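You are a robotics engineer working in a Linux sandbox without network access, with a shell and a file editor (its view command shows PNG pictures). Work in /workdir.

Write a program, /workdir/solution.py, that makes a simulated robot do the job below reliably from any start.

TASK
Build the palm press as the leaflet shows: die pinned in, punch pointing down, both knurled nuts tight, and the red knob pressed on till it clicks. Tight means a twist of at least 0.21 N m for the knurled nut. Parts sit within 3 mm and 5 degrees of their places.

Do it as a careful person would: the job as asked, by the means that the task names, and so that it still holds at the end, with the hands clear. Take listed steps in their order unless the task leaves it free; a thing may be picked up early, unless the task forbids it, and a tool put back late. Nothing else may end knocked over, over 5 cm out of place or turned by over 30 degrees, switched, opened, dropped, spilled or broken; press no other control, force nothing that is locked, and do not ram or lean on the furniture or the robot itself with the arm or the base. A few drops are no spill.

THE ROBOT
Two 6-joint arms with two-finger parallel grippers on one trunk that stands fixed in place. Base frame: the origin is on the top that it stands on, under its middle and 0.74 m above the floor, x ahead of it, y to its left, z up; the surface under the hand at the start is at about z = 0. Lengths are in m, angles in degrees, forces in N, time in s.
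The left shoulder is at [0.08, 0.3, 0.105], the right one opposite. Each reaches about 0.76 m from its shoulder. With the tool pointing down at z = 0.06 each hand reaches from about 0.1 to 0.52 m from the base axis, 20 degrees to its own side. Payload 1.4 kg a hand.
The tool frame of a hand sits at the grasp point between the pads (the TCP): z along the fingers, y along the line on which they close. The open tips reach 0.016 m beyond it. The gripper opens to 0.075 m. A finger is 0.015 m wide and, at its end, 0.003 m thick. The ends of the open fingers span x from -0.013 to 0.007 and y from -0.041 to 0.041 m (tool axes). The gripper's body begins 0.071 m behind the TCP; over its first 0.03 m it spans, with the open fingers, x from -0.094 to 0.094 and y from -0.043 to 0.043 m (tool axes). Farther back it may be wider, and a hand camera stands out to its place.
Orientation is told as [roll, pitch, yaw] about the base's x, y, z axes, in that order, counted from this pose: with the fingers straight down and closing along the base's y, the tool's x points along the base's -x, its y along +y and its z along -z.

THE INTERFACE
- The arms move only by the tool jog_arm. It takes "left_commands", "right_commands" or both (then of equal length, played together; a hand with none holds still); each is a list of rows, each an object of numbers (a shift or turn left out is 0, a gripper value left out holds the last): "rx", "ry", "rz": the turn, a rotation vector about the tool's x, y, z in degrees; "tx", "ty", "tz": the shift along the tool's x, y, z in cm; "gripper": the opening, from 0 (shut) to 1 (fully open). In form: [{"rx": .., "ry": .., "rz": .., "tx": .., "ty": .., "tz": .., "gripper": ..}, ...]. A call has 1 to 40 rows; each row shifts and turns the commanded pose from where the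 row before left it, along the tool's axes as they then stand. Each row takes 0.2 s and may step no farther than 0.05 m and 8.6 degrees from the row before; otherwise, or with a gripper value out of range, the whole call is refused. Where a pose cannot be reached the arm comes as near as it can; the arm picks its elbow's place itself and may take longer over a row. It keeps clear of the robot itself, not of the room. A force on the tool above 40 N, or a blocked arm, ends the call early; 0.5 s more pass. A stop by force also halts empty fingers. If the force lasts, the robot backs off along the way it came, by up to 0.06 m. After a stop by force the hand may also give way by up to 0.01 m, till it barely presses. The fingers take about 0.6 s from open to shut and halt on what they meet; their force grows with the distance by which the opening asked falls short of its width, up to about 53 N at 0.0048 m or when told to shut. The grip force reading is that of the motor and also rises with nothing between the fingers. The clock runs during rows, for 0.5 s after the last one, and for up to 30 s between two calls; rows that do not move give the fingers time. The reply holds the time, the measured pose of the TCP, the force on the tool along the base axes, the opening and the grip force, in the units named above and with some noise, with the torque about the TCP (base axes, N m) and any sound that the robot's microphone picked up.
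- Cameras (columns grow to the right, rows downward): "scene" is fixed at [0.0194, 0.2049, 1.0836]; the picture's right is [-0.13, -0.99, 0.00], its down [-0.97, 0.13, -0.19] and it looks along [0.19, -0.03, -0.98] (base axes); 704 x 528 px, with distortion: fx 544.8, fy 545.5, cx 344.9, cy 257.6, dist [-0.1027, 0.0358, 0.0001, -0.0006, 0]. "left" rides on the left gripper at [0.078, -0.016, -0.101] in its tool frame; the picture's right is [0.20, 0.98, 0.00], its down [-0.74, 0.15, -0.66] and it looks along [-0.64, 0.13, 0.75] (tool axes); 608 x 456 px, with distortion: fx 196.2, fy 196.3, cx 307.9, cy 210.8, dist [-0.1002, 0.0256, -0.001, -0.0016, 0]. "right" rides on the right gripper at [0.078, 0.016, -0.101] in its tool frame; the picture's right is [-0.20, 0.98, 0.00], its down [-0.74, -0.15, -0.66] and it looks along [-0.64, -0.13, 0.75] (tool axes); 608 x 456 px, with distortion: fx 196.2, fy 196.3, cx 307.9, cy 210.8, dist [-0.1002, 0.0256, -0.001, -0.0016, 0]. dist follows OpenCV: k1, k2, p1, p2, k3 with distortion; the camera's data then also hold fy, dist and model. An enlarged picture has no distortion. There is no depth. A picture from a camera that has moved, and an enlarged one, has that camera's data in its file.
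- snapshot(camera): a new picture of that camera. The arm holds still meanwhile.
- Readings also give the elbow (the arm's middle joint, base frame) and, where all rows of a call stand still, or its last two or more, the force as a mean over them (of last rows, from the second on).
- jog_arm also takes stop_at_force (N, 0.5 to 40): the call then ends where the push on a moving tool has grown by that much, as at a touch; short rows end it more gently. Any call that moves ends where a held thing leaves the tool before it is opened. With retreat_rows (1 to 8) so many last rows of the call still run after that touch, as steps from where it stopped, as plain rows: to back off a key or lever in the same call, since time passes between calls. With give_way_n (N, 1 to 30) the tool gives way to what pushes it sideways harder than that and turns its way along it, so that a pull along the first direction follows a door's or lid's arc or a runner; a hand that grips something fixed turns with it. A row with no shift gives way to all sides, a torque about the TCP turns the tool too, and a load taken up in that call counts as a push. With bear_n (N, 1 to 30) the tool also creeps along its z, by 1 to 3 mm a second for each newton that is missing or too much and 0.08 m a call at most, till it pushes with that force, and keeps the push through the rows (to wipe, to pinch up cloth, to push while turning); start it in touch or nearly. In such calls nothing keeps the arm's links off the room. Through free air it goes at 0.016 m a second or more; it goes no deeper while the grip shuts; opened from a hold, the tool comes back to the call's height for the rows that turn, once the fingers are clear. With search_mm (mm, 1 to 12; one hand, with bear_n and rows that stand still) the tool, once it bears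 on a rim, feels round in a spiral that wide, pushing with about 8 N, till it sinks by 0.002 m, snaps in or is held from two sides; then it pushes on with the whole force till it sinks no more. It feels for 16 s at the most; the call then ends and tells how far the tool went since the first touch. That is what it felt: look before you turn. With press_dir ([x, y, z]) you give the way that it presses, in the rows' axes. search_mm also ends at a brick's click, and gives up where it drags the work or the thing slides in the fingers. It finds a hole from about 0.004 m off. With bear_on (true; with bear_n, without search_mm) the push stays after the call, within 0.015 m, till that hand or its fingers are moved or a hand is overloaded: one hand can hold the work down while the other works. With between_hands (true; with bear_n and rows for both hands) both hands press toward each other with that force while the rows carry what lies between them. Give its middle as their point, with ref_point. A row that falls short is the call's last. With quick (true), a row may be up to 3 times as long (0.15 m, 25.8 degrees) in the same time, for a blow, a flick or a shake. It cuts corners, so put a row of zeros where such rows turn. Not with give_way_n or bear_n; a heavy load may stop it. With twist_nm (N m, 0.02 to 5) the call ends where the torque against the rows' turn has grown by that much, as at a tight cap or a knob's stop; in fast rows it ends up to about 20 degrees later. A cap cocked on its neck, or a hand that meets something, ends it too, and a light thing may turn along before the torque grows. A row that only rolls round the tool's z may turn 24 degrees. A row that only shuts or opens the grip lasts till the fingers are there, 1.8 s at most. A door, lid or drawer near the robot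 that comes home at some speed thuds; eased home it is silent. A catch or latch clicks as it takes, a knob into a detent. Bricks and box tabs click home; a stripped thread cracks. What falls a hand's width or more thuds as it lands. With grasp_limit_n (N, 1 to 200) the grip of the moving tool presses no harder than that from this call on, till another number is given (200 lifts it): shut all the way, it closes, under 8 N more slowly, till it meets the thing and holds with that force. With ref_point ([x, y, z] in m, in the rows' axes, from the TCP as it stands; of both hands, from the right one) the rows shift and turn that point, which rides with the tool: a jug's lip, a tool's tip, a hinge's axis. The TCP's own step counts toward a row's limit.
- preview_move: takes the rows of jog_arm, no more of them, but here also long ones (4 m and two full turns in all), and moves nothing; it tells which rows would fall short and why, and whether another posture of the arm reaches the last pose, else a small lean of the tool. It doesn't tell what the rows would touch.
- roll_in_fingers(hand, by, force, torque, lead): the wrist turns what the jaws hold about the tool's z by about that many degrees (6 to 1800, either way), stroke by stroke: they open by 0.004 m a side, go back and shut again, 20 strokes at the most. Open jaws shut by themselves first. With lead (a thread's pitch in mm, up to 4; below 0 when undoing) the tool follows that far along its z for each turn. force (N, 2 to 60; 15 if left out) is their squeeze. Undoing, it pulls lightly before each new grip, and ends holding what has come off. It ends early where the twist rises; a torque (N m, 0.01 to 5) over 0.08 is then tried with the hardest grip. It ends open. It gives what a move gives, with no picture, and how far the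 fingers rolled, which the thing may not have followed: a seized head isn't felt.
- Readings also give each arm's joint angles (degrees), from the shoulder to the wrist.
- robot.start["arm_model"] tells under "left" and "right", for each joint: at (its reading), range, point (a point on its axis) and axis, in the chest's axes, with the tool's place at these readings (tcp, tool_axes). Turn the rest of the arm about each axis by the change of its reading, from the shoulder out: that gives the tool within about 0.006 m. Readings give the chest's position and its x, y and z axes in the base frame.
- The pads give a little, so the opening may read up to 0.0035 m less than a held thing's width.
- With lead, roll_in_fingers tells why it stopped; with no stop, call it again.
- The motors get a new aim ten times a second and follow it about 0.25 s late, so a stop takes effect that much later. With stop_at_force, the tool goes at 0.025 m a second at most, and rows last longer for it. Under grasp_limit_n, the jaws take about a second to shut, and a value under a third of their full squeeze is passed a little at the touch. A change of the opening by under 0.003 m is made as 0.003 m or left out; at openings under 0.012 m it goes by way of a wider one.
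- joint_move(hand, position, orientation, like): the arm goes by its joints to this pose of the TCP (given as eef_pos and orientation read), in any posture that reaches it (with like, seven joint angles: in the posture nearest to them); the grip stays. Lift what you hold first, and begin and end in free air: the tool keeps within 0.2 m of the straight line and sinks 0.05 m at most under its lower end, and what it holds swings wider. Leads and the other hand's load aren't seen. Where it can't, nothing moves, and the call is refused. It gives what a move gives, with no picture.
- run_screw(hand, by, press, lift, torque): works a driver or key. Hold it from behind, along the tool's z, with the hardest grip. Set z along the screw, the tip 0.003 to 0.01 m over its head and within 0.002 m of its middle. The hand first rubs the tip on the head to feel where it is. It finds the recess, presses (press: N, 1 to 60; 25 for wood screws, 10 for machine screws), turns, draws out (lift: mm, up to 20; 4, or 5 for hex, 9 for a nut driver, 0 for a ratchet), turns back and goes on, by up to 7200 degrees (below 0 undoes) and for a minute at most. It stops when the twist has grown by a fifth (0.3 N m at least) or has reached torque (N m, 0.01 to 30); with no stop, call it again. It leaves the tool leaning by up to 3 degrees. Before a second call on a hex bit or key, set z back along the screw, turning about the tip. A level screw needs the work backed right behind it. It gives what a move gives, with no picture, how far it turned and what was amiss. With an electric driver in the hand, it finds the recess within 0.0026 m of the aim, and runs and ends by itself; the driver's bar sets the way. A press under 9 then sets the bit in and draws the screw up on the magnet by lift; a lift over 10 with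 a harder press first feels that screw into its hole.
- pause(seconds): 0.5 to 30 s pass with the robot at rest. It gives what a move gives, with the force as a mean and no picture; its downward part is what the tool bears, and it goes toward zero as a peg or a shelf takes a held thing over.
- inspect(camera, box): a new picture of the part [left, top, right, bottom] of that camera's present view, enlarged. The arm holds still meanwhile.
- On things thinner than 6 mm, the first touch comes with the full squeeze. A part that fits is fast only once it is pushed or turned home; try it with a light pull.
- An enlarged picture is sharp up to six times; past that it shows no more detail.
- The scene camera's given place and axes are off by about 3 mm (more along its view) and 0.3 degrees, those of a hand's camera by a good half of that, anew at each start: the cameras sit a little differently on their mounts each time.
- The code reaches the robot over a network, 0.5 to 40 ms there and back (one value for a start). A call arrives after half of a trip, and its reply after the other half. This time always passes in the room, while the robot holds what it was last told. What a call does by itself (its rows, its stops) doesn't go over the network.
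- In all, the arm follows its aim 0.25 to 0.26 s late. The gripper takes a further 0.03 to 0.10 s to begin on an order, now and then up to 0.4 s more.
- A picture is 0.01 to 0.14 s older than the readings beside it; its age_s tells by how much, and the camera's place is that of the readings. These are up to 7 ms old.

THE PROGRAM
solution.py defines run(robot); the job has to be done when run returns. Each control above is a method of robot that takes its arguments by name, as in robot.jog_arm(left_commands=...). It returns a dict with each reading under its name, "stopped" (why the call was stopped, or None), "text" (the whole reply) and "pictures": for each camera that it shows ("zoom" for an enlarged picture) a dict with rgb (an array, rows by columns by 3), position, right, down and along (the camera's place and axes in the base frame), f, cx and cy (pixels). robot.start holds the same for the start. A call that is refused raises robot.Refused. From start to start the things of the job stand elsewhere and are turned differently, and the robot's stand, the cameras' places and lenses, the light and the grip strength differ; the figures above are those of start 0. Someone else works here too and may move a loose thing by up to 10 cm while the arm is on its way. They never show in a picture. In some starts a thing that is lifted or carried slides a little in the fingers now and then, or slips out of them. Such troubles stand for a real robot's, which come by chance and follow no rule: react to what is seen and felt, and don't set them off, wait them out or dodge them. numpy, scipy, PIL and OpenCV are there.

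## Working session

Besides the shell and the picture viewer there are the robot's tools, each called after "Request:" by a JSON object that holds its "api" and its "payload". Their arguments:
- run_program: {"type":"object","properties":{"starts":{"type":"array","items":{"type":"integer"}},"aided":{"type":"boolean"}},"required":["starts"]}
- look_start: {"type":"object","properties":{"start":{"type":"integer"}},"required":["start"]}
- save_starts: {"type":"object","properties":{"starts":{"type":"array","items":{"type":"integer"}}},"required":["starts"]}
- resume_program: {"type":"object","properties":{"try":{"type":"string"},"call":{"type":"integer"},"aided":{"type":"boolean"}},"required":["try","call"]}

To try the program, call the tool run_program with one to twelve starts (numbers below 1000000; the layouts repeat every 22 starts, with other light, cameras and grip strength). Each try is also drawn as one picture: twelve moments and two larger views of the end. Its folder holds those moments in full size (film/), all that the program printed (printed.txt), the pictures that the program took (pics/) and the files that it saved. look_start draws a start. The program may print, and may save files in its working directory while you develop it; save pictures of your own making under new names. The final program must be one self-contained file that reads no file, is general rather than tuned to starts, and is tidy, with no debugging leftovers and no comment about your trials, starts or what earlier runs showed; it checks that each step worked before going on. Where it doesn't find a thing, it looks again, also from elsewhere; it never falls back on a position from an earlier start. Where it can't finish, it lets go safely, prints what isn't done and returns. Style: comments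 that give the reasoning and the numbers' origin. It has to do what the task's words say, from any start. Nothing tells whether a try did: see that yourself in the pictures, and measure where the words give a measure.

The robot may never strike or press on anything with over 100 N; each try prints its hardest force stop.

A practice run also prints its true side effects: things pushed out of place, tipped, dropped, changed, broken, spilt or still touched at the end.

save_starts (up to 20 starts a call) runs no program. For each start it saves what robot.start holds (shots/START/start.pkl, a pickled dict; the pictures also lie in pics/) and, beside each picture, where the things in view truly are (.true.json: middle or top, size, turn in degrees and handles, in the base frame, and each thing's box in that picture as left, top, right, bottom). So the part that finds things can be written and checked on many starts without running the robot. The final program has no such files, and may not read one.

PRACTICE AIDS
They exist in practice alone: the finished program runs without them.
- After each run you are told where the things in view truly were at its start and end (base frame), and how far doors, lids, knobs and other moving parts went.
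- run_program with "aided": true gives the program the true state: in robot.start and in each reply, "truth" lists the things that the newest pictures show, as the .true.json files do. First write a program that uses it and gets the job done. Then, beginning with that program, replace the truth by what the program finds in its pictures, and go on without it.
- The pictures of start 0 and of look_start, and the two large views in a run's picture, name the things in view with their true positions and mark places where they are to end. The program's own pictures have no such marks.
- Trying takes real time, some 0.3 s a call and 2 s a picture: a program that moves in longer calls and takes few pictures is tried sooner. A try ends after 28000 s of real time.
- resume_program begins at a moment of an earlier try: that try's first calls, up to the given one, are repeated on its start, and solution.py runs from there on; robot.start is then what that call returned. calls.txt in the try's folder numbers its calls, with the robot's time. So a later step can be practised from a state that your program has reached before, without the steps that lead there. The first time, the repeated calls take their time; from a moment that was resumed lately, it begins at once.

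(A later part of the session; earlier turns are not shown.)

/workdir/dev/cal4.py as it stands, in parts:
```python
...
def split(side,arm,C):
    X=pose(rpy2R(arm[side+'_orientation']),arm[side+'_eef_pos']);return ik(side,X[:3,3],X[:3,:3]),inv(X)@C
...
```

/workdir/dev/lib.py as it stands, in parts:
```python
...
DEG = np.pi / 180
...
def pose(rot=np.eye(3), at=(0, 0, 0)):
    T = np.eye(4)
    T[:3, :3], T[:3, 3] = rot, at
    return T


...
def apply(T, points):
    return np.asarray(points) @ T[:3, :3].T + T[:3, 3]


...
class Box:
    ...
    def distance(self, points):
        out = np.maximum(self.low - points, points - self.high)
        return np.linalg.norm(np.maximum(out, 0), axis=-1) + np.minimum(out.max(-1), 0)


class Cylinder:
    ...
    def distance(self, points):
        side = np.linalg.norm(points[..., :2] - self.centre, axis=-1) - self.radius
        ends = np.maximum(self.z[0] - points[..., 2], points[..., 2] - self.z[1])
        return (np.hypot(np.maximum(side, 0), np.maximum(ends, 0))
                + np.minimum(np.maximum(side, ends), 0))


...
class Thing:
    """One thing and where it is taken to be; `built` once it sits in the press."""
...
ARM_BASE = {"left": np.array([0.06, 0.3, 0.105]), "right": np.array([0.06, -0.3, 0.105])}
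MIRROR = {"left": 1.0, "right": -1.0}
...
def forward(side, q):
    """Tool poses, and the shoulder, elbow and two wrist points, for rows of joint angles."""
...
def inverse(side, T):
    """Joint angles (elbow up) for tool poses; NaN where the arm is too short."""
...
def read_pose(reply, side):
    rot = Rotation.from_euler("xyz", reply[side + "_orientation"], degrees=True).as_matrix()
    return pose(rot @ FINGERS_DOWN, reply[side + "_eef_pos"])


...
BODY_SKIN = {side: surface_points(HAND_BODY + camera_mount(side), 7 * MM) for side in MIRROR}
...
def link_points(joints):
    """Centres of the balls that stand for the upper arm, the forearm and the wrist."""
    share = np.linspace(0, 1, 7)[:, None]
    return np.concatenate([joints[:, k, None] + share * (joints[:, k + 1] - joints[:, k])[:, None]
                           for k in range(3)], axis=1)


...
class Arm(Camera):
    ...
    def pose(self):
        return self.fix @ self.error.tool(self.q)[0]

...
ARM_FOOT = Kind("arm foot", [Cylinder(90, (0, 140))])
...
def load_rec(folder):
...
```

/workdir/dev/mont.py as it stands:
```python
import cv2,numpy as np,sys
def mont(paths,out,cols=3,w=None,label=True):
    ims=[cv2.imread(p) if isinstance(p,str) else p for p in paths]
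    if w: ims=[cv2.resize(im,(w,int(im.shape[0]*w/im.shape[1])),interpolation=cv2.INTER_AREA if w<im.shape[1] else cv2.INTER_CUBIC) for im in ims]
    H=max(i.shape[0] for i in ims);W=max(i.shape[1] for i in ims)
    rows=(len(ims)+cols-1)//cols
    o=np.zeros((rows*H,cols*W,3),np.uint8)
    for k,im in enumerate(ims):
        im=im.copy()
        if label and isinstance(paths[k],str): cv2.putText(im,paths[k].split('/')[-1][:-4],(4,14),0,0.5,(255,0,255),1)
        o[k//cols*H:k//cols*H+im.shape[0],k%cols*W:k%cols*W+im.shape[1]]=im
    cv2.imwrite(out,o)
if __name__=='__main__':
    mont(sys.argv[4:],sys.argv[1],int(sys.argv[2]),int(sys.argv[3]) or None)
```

View /workdir/view/a.png

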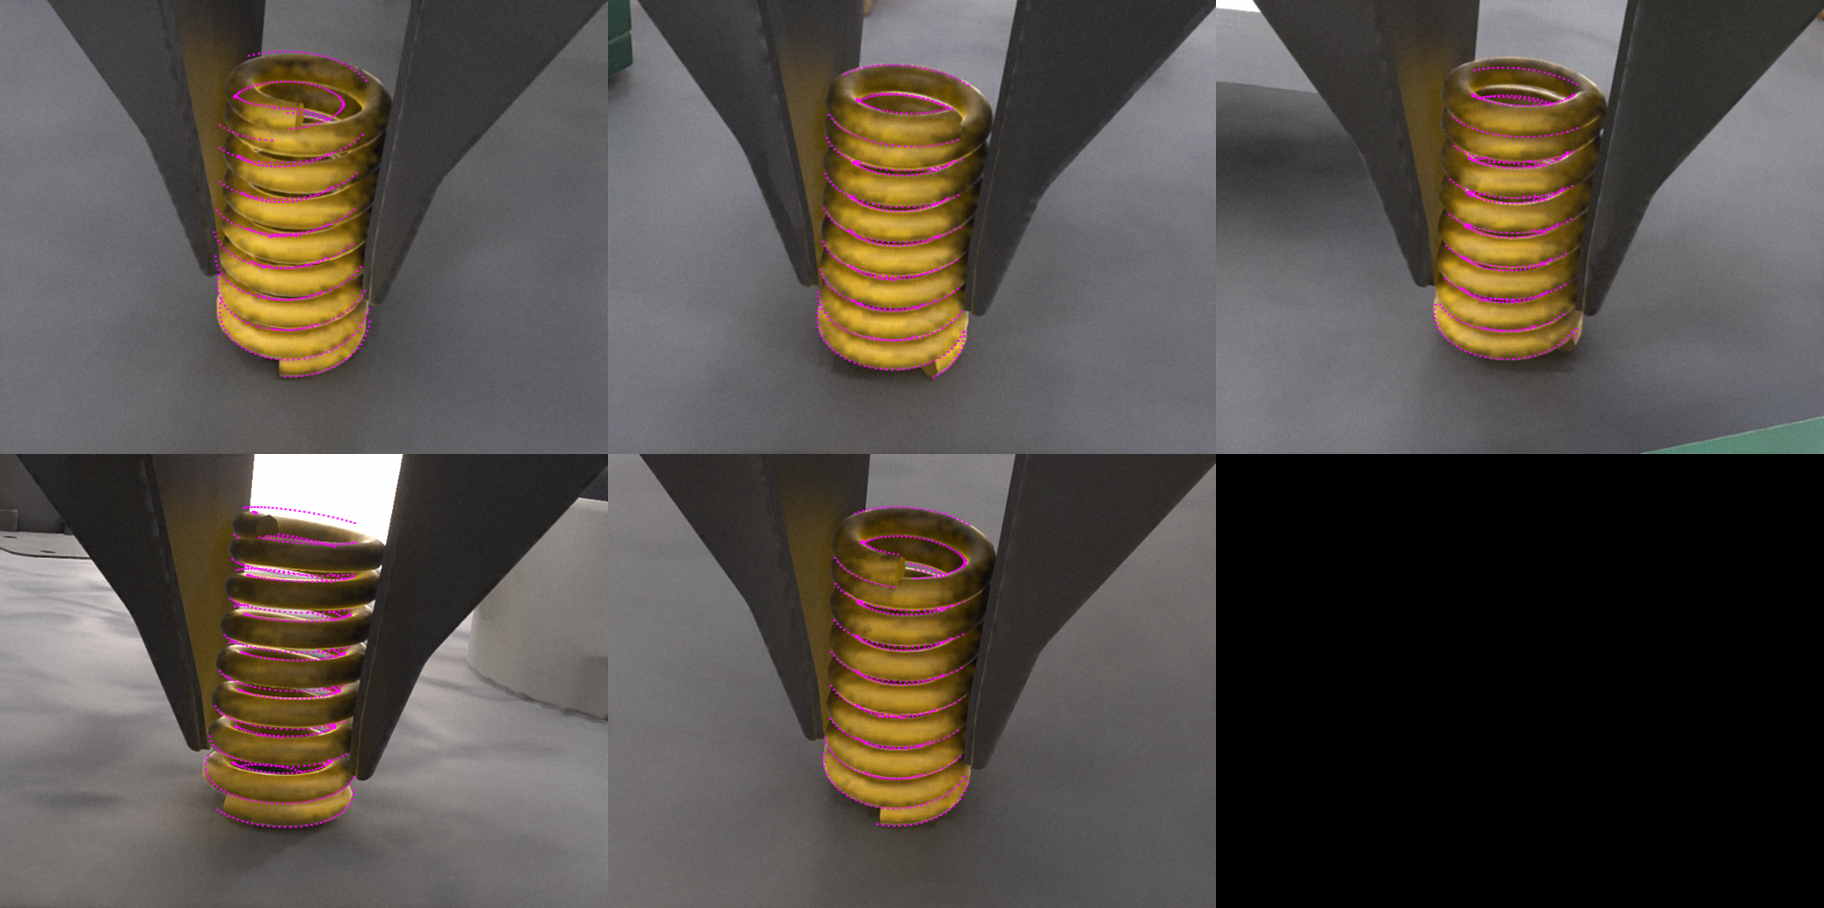

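```bash
cd /workdir/runs; for r in 029_start44 029_start46 029_start47; do echo $r; grep -h -E "(held|slid)#" $r/log.txt | grep -v spring | sed -E 's/#[0-9]+//; s/ +/ /g' | cut -c1-110 | awk '{printf "%s\n",$0}' | grep -E "slid|ag=0.[0-5]" ; done; cat 029_start4[467]/log.txt | grep -E "held#" | sed -E 's/.*#[0-9]+ (.*) ag=([0-9.]+).*/\1 \2/' | awk '{v=$NF;$NF="";a[$0]=a[$0]" "v}END{for(k in a)print k":"a[k]}'
```

```text
029_start44
196 slid die pin ag=0.64 moved=[ 0.33 -0.1 -0.13 -0.18 -0.2 -0. ] grip=[ 6.25 0.12 24. ]
222 slid collar ag=0.66 moved=[-1.28 -0.71 0.59 -0.35 0.02 -0. ] grip=[-0.2 -0.05 10.85]
543 slid spacer ag=0.70 moved=[-0.64 -1.1 0.59 0.91 -0.12 -0.03] grip=[ 0.05 -0.08 8.14]
638 slid crosshead ag=0.77 moved=[-1. 2.16 0.07 -0.07 -2.1 0.37] grip=[-0.65 0.61 15.08]
666 held crosshead ag=0.27 moved=[ 1.57 1.23 1.09 2.89 -1.7 -0.82] grip=[-2.53 -1.09 15.67]
666 slid crosshead ag=0.30 moved=[ 0.34 -1.17 -2.19 6.24 -0.75 -1.57] grip=[ 1.42 0.03 17.38]
699 slid crosshead ag=0.75 moved=[-0.2 -1.31 -0.75 -0.09 1.07 -0.46] grip=[-0.38 0.78 14.88]
702 slid crosshead ag=0.76 moved=[ 0.78 1.7 -1.78 0.55 -0.57 0.34] grip=[-1.08 0. 17.17]
707 slid crosshead ag=0.87 moved=[-0.63 -1.16 0.73 -0.2 3.04 -0.13] grip=[-0.42 0.33 16. ]
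727 held crosshead ag=0.38 moved=[ 0.2 -0.44 -0.46 0.42 -3.37 0.25] grip=[ 0.23 0.51 16.16]
727 slid crosshead ag=0.82 moved=[ 0.23 -0.9 -0.42 -7.84 -1.11 -0.32] grip=[-0.11 0.23 16.36]
1049 held push rod ag=0.40 moved=[ 0.41 -0.18 0.11 -0.19 -0.36 -0. ] grip=[ 5.3 -0.12 20.53]
1049 slid push rod ag=0.43 moved=[ 1. -0.61 0.23 -0.57 -0.9 0. ] grip=[ 5.04 -0.09 20.49]
029_start46
238 held collar ag=0.53 moved=[-0.73 0.42 0.86 1.18 -1. 0.01] grip=[ 0.2 -0.08 7.29]
238 slid collar ag=0.67 moved=[ 2.32 -0.95 -2.41 0.82 1.75 0.03] grip=[-2.14 0.57 11.64]
449 slid ram plate ag=0.81 moved=[ 0.83 0.8 -1.06 -0.63 0.98 -0.04] grip=[-2.02 0.25 12.13]
613 slid crosshead ag=0.86 moved=[ 0.17 -1.18 -1.13 -0.45 -0.46 -0.29] grip=[ 0.25 0. 16.28]
893 held push rod ag=0.42 moved=[-1.11 -1.95 0.25 -1.59 0.83 -0.03] grip=[ 7.82 0.3 20.12]
893 slid push rod ag=0.47 moved=[-2.1 -3.33 0.06 -3. 1.9 -0.01] grip=[ 8.22 0.31 20.04]
029_start47
199 slid die pin ag=0.60 moved=[ 0. 0.05 -0.4 1.24 0.7 -0. ] grip=[ 4.1 0.1 20.79]
237 held collar ag=0.58 moved=[-0. -0.02 -0.02 -0.01 0.06 0. ] grip=[-0.58 0.07 11.16]
434 slid ram plate ag=0.82 moved=[-0.31 2.05 0.88 0.29 -0.52 -0.01] grip=[0.81 0.05 8.75]
486 held spacer ag=0.56 moved=[-0.24 -0.03 0.1 -1.2 1.41 0. ] grip=[-0.25 0.24 5.75]
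492 held spacer ag=0.57 moved=[ 0.05 -0.1 -0.05 -0.31 0.07 -0. ] grip=[-0.29 0.27 5.83]
922 held push rod ag=0.55 moved=[ 0.04 0.04 0.02 0.12 -0.14 -0. ] grip=[ 7.89 0.14 21.19]
922 slid push rod ag=0.55 moved=[ 0.04 0.04 0.02 0.12 -0.14 -0. ] grip=[ 7.89 0.14 21.19]
push rod : 0.63 0.82 0.80 0.40 0.61 0.89 0.86 0.42 0.63 0.86 0.90 0.55
crosshead : 0.77 0.82 0.85 0.27 0.75 0.76 0.87 0.38 0.89 0.86 0.78 0.93 0.83 0.82
spacer : 0.60 0.66 0.65 0.71 0.61 0.68 0.71 0.67 0.69 0.72 0.68 0.60 0.63 0.56 0.57 0.72 0.67 0.67 0.63 0.65 0.63 0.63 0.67
die pin : 0.76 0.71 0.78 0.64 0.66 0.78 0.73 0.64 0.71 0.77 0.76 0.60
spring : 0.57 0.45 0.47 0.49 0.45 0.48 0.46 0.52 0.43 0.37 0.39 0.43 0.48 0.44 0.49 0.43 0.47 0.46 0.44 0.48 0.51 0.45 0.58 0.58 0.52 0.29 0.27 0.53
knurled nut : 0.67 0.69 0.69 0.74 0.73 0.76 0.69 0.68 0.68 0.73 0.82 0.83 0.77 0.85 0.82 0.79 0.78 0.77
ram plate : 0.93 0.92 0.86 0.85 0.85 0.82 0.81 0.83 0.85 0.87 0.85 0.85 0.82 0.75 0.79 0.77
die : 0.80 0.93 0.79 0.83 0.85 0.77 0.84 0.83 0.82 0.87 0.86
knob : 0.88 0.92 0.93 0.94 0.93 0.95 0.91 0.94 0.93
collar : 0.66 0.64 0.65 0.66 0.65 0.65 0.67 0.53 0.68 0.68 0.70 0.66 0.67 0.60 0.58 0.67 0.68 0.66
```

```bash
cd /workdir/dev; python3 - <<'E'
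from lib import *
r=load_rec('/workdir/runs/029_start44')
for n in (748,749,750,751,752,753):
    x=r[n][3]
    if 't' in x: print(n,r[n][1],len(r[n][2].get('right_commands',[])),x['right_eef_pos'],x['right_orientation'],x['right_joint angles'],x['right_contact_force'],[l for l in x['text'].split('\n') if not l.startswith(('left_','right_','chest','t:','left j','right j'))])
r=load_rec('/workdir/runs/029_start45')
for n in (101,103,104):
    x=r[n][3]
    if 't' in x: print(n,r[n][1],len(r[n][2].get('left_commands',[])),x['left_eef_pos'],x['left_orientation'],x['left_finger_gap'],[l for l in x['text'].split('\n') if not l.startswith(('left_','right_','chest','t:','left j','right j'))])
E
sed -n 496,512p ../runs/029_start44/log.txt | cut -c1-200; sed -n 78,104p ../runs/029_start45/log.txt | cut -c1-200; grep -il "left the tool" ../runs/*/printed.txt; python3 mont.py ../view/a.png 3 600 ../runs/029_start45/n/0{48,49,50,51,52,53,54,55,56}*.jpg
```

```text
751 jog_arm 17 [0.161, -0.0818, 0.0743] [-0.5, -41.0, 61.7] [67.2, -35.5, 0.0, 147.3, 27.3, 94.1, 4.2] [1.1, 1.3, 2.6] []
753 jog_arm 6 [0.1607, -0.0847, 0.0444] [-1.3, -38.7, 61.6] [67.6, -32.0, 0.0, 151.7, 21.8, 95.1, 4.8] [0.1, -0.1, 2.0] ["right hand out of reach, approached as far as the arm can: row 4 (row 4: the arm would meet the robot's body; short by 0.006 m and 1.0 degrees)"]
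101 jog_arm 5 [0.2559, 0.3783, 0.0286] [0.0, 12.9, 79.6] 0.0437 []
103 jog_arm 10 [0.2588, 0.3812, 0.0682] [-0.1, 12.2, 79.5] 0.0437 []
104 jog_arm 40 [0.2823, 0.3331, 0.1514] [-1.6, -3.0, 10.7] 0.0367 ['stopped in row 14 (left hand): the held thing left the tool; the commanded pose is now the measured one']
742 lower  aim=0.00 off=[-0.   -0.17  4.47 -0.04  0.04  0.04] force=[3.5, 3.3, -2.0] push=1.0mm
743 lower  aim=0.00 off=[0.46 0.44 0.8  0.05 0.04 0.05] force=[4.3, 5.2, -0.7] push=1.8mm
743 down  by=0.8mm
749 base#276 press base ag=0.71 moved=[ 0.98  0.32 -0.6   0.22  0.41  0.17]
749 base#277 press base ag=0.71 moved=[ 0.98  0.32 -0.6   0.22  0.41  0.17]
749 base#278 press base ag=0.71 moved=[ 0.98  0.32 -0.6   0.22  0.41  0.17]
750 after#279 crosshead ag=0.87 off=[ 0.79  0.04 -0.6   0.12 -0.    0.04] shown=0.93
750 state  x=(10,)
750 =====plan knurled nut merit=528.73 relay=0.00 at=[134.97 -74.68   8.78] how=('right', 40, 60, 105) release=0.00
752 lying#280 knurled nut merit=0.62 ag=0.70 moved=[ 0.23  1.03 -0.57 -0.15 -0.07 -0.  ] at=[135.19 -73.63   8.21]
753 TROUBLE  why=the right arm stopped: out of reach
756 =====plan knurled nut merit=775.18 relay=0.00 at=[127.24 137.16   8.98] how=('left', 10, -45, -15) release=0.00
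759 lying#281 knurled nut merit=0.69 ag=0.62 moved=[ 1.73 -0.47 -0.52  0.21  0.18  0.01] at=[129.   136.65   8.46]
761 lying#282 knurled nut merit=0.69 ag=0.56 moved=[ 0.09 -0.21 -0.17 -0.06 -0.09 -0.  ] at=[129.07 136.45   8.29]
765 shut  gap=27.2mm force=51.30 aim=[-0.11  0.12 -0.61 -0.11  0.12 -0.03] pulled=[-0.21  0.3  -0.88  0.    0.15 -0.11]
766 held#283 knurled nut ag=0.67 moved=[ 0.15 -0.03  0.04 -0.22 -0.17 -0.  ] grip=[-0.35  0.07 10.14]
767 seating  merit=666.00 release=0.00
90 guess#73 push rod n=20 best=[(0.54, 'push rod'), (0.44, 'push rod')] at=[507.29 622.77   4.83]
90 lookout  side=left q=[-5. 12. 72. 84. 90. -1.] gain=56 of=140 lack=[]
90 state  x=(0,)
90 =====plan die merit=127.07 relay=0.00 at=[255.63 396.     9.97] how=('left', -10, 77, -180) release=0.00
92 lying#74 die merit=0.89 ag=0.79 moved=[ 0.49 -0.77  1.89  0.09  0.57  0.43] at=[256.1  395.24  11.85]
94 lying#75 die merit=0.90 ag=0.86 moved=[ 0.13 -0.17  0.31 -0.16 -0.17 -0.3 ] at=[256.29 395.08  12.13]
101 shut  gap=43.7mm force=59.70 aim=[-0.26  0.47 -0.03 -0.06 -0.02  0.21] pulled=[ 0.52  0.11  0.02  0.08 -0.1  -0.28]
102 held#76 die ag=0.85 moved=[ 0.2   0.24 -0.1   0.24 -0.39 -0.28] grip=[-14.22   0.    12.15]
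103 seating  merit=166.32 release=0.00
104 TROUBLE  why=the left arm stopped: stopped in row 14 (left hand): the held thing left the tool; the commanded pose is now the measured one
107 guess#77 spacer n=2 best=[(0.39, 'spacer'), (0.36, 'knurled nut')] at=[207.52 587.76  14.  ]
107 guess#78 knurled nut n=65 best=[(0.46, 'knurled nut'), (0.38, 'knurled nut'), (0.37, 'spacer')] at=[205.87 583.62  16.  ]
108 guess#79 die n=60 best=[(1.18, 'die'), (0.8, 'die')] at=[259.16 292.09   9.85]
108 guess#80 die n=120 best=[(1.84, 'die'), (1.84, 'die')] at=[259.16 292.09   9.85]
109 guess#81 pin block n=30 best=[(0.56, 'pin block'), (0.54, 'wooden rest'), (0.49, 'pin block')] at=[663.16 494.13  11.  ]
110 guess#82 spring n=2 best=[(0.41, 'spring')] at=[399.83 206.95  10.  ]
110 guess#83 die n=99 best=[(0.81, 'die'), (0.69, 'die'), (0.56, 'spring')] at=[403.91 214.94  34.  ]
111 guess#84 push rod n=2 best=[(0.65, 'push rod')] at=[631.15 406.23  10.  ]
111 guess#85 push rod n=49 best=[(0.81, 'push rod'), (0.74, 'push rod')] at=[630.76 406.02  10.69]
112 guess#86 push rod n=1 best=[(0.41, 'push rod')] at=[565.84 406.17  42.5 ]
112 guess#87 push rod n=30 best=[(0.8, 'push rod'), (0.74, 'push rod')] at=[563.42 434.84   4.83]
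113 guess#88 push rod n=1 best=[(0.62, 'push rod')] at=[565.22 425.03  42.5 ]
113 guess#89 push rod n=30 best=[(0.81, 'push rod'), (0.77, 'push rod')] at=[562.61 459.4    4.83]
114 guess#90 push rod n=30 best=[(0.83, 'push rod'), (0.73, 'push rod')] at=[ 84.11 198.17   4.83]
114 lookout  side=left q=[-19.  12.  71.  84.  90. 102.] gain=48 of=52 lack=[]
114 =====plan die merit=0.00 relay=0.00 at=[259.85 295.99   9.66] how=None release=0.00
114 TROUBLE  why=no grip brings the die to its place
../runs/025_start0/printed.txt
../runs/029_start45/printed.txt
```

View /workdir/runs/029_start45/film.png

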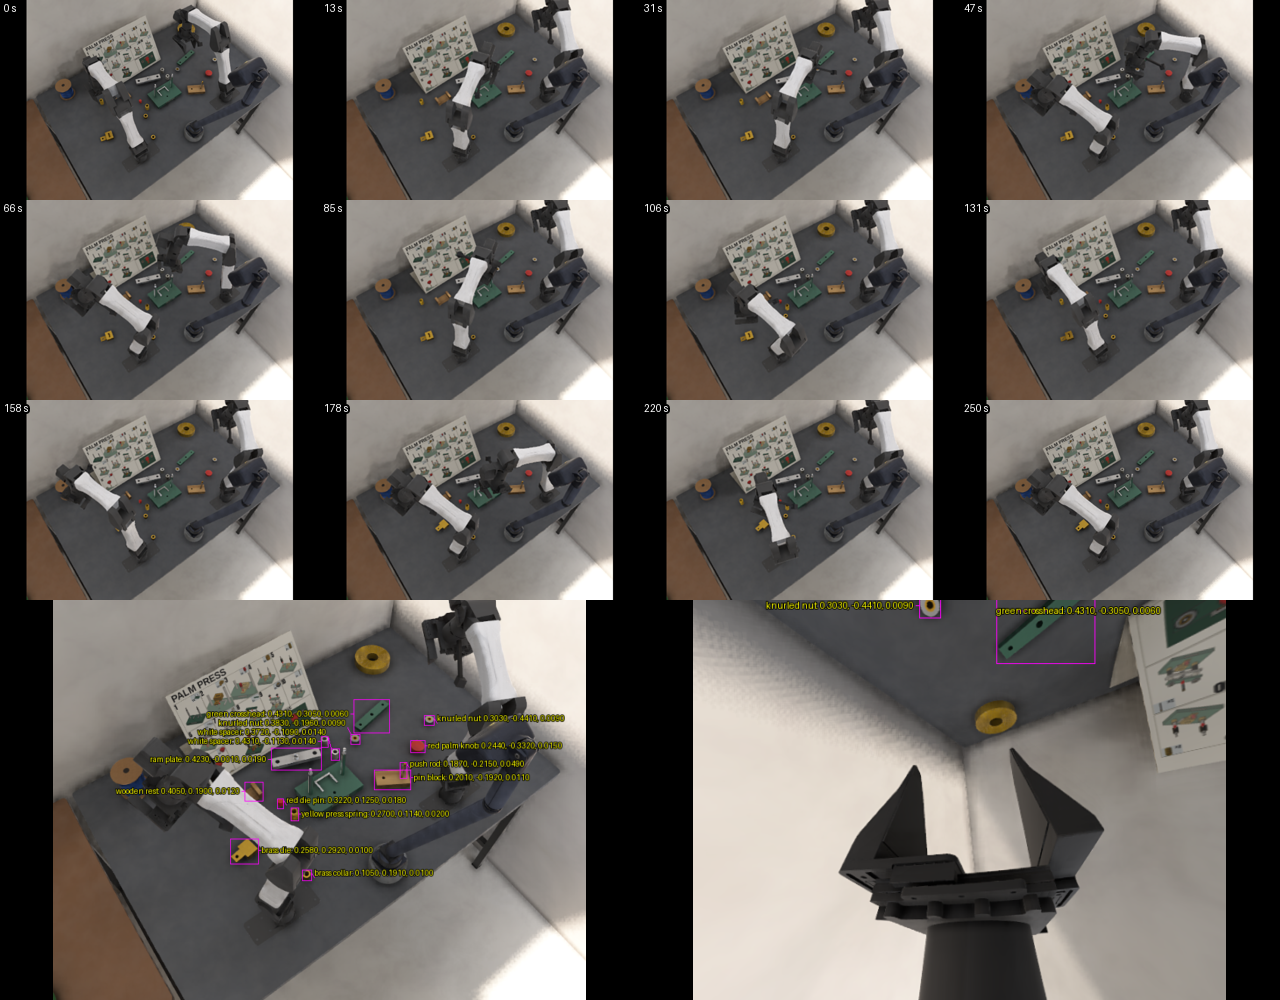

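```bash
cd /workdir/dev; python3 - <<'E'
from lib import *
import glob
out=[]
for d in sorted(glob.glob('/workdir/runs/02[3-9]*')):
    try: r=load_rec(d)
    except Exception as e: continue
    for n,name,kw,x in r[:3000]:
        if name!='jog_arm': continue
        for s in MIRROR:
            if s+'_commands' not in kw: continue
            q=inverse(s,read_pose(x,s))[0];T,j=forward(s,q);L=link_points(j)[0]
            foot=Thing(ARM_FOOT,pose(at=ARM_BASE[s]*[1,1,0]))
            body=apply(T[0],np.array([[-.044,0,z] for z in(-.166,-.14,-.11)]))
            dd=foot.distance(np.vstack([L[12:],body])).min()
            dh=foot.distance(apply(T[0],BODY_SKIN[s])).min()
            bad=[l for l in x['text'].split('\n') if 'out of reach' in l]
            if bad: print(d[-14:],n,s,np.round(q/DEG),round(dd*1000),round(dh*1000),bad[0][60:160])
            else: out.append((dd,dh,d[-14:],n,np.round(q/DEG)))
out.sort(key=lambda o:o[0])
for o in out[:400:40]: print(round(o[0]*1000),round(o[1]*1000),*o[2:])
print(max(o[4][2] for o in out))
E
```

```text
uns/025_start0 807 left [44. -7. 98. 59. 88. -2.] 305 164 w 6 (row 6: joint 4 at its end (1 is at the shoulder); short by 0.004 m and 1.0 degrees)
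ns/029_start44 753 right [ 68. -32. 152.  22.  95.   5.] 135 43 ow 4 (row 4: the arm would meet the robot's body; short by 0.006 m and 1.0 degrees)
71 23 ns/029_start47 948 [ 15. -47. 156.  51. 111.  43.]
154 50 ns/029_start47 356 [-20. -27. 138.  50. 100.  27.]
178 42 ns/029_start44 469 [ 13.  12. 126.  69.  96. -12.]
194 81 ns/029_start47 269 [ 43.  -7. 135.  31.  84. -12.]
200 62 ns/029_start47 900 [ 19. -24. 128.  49.  92.   5.]
209 129 ns/029_start45 146 [ 15. -27. 108.  84.  90.  52.]
219 96 ns/029_start46 136 [ 74.  -2. 128.  41.  86. -28.]
228 147 ns/029_start45 128 [ 44. -26. 104.  84.  89.  47.]
232 185 ns/029_start44 122 [ -25.    5.  121.   53.   80. -103.]
242 128 ns/029_start47 582 [ 40. -16. 121.  35.  86.  -1.]
156.0
```

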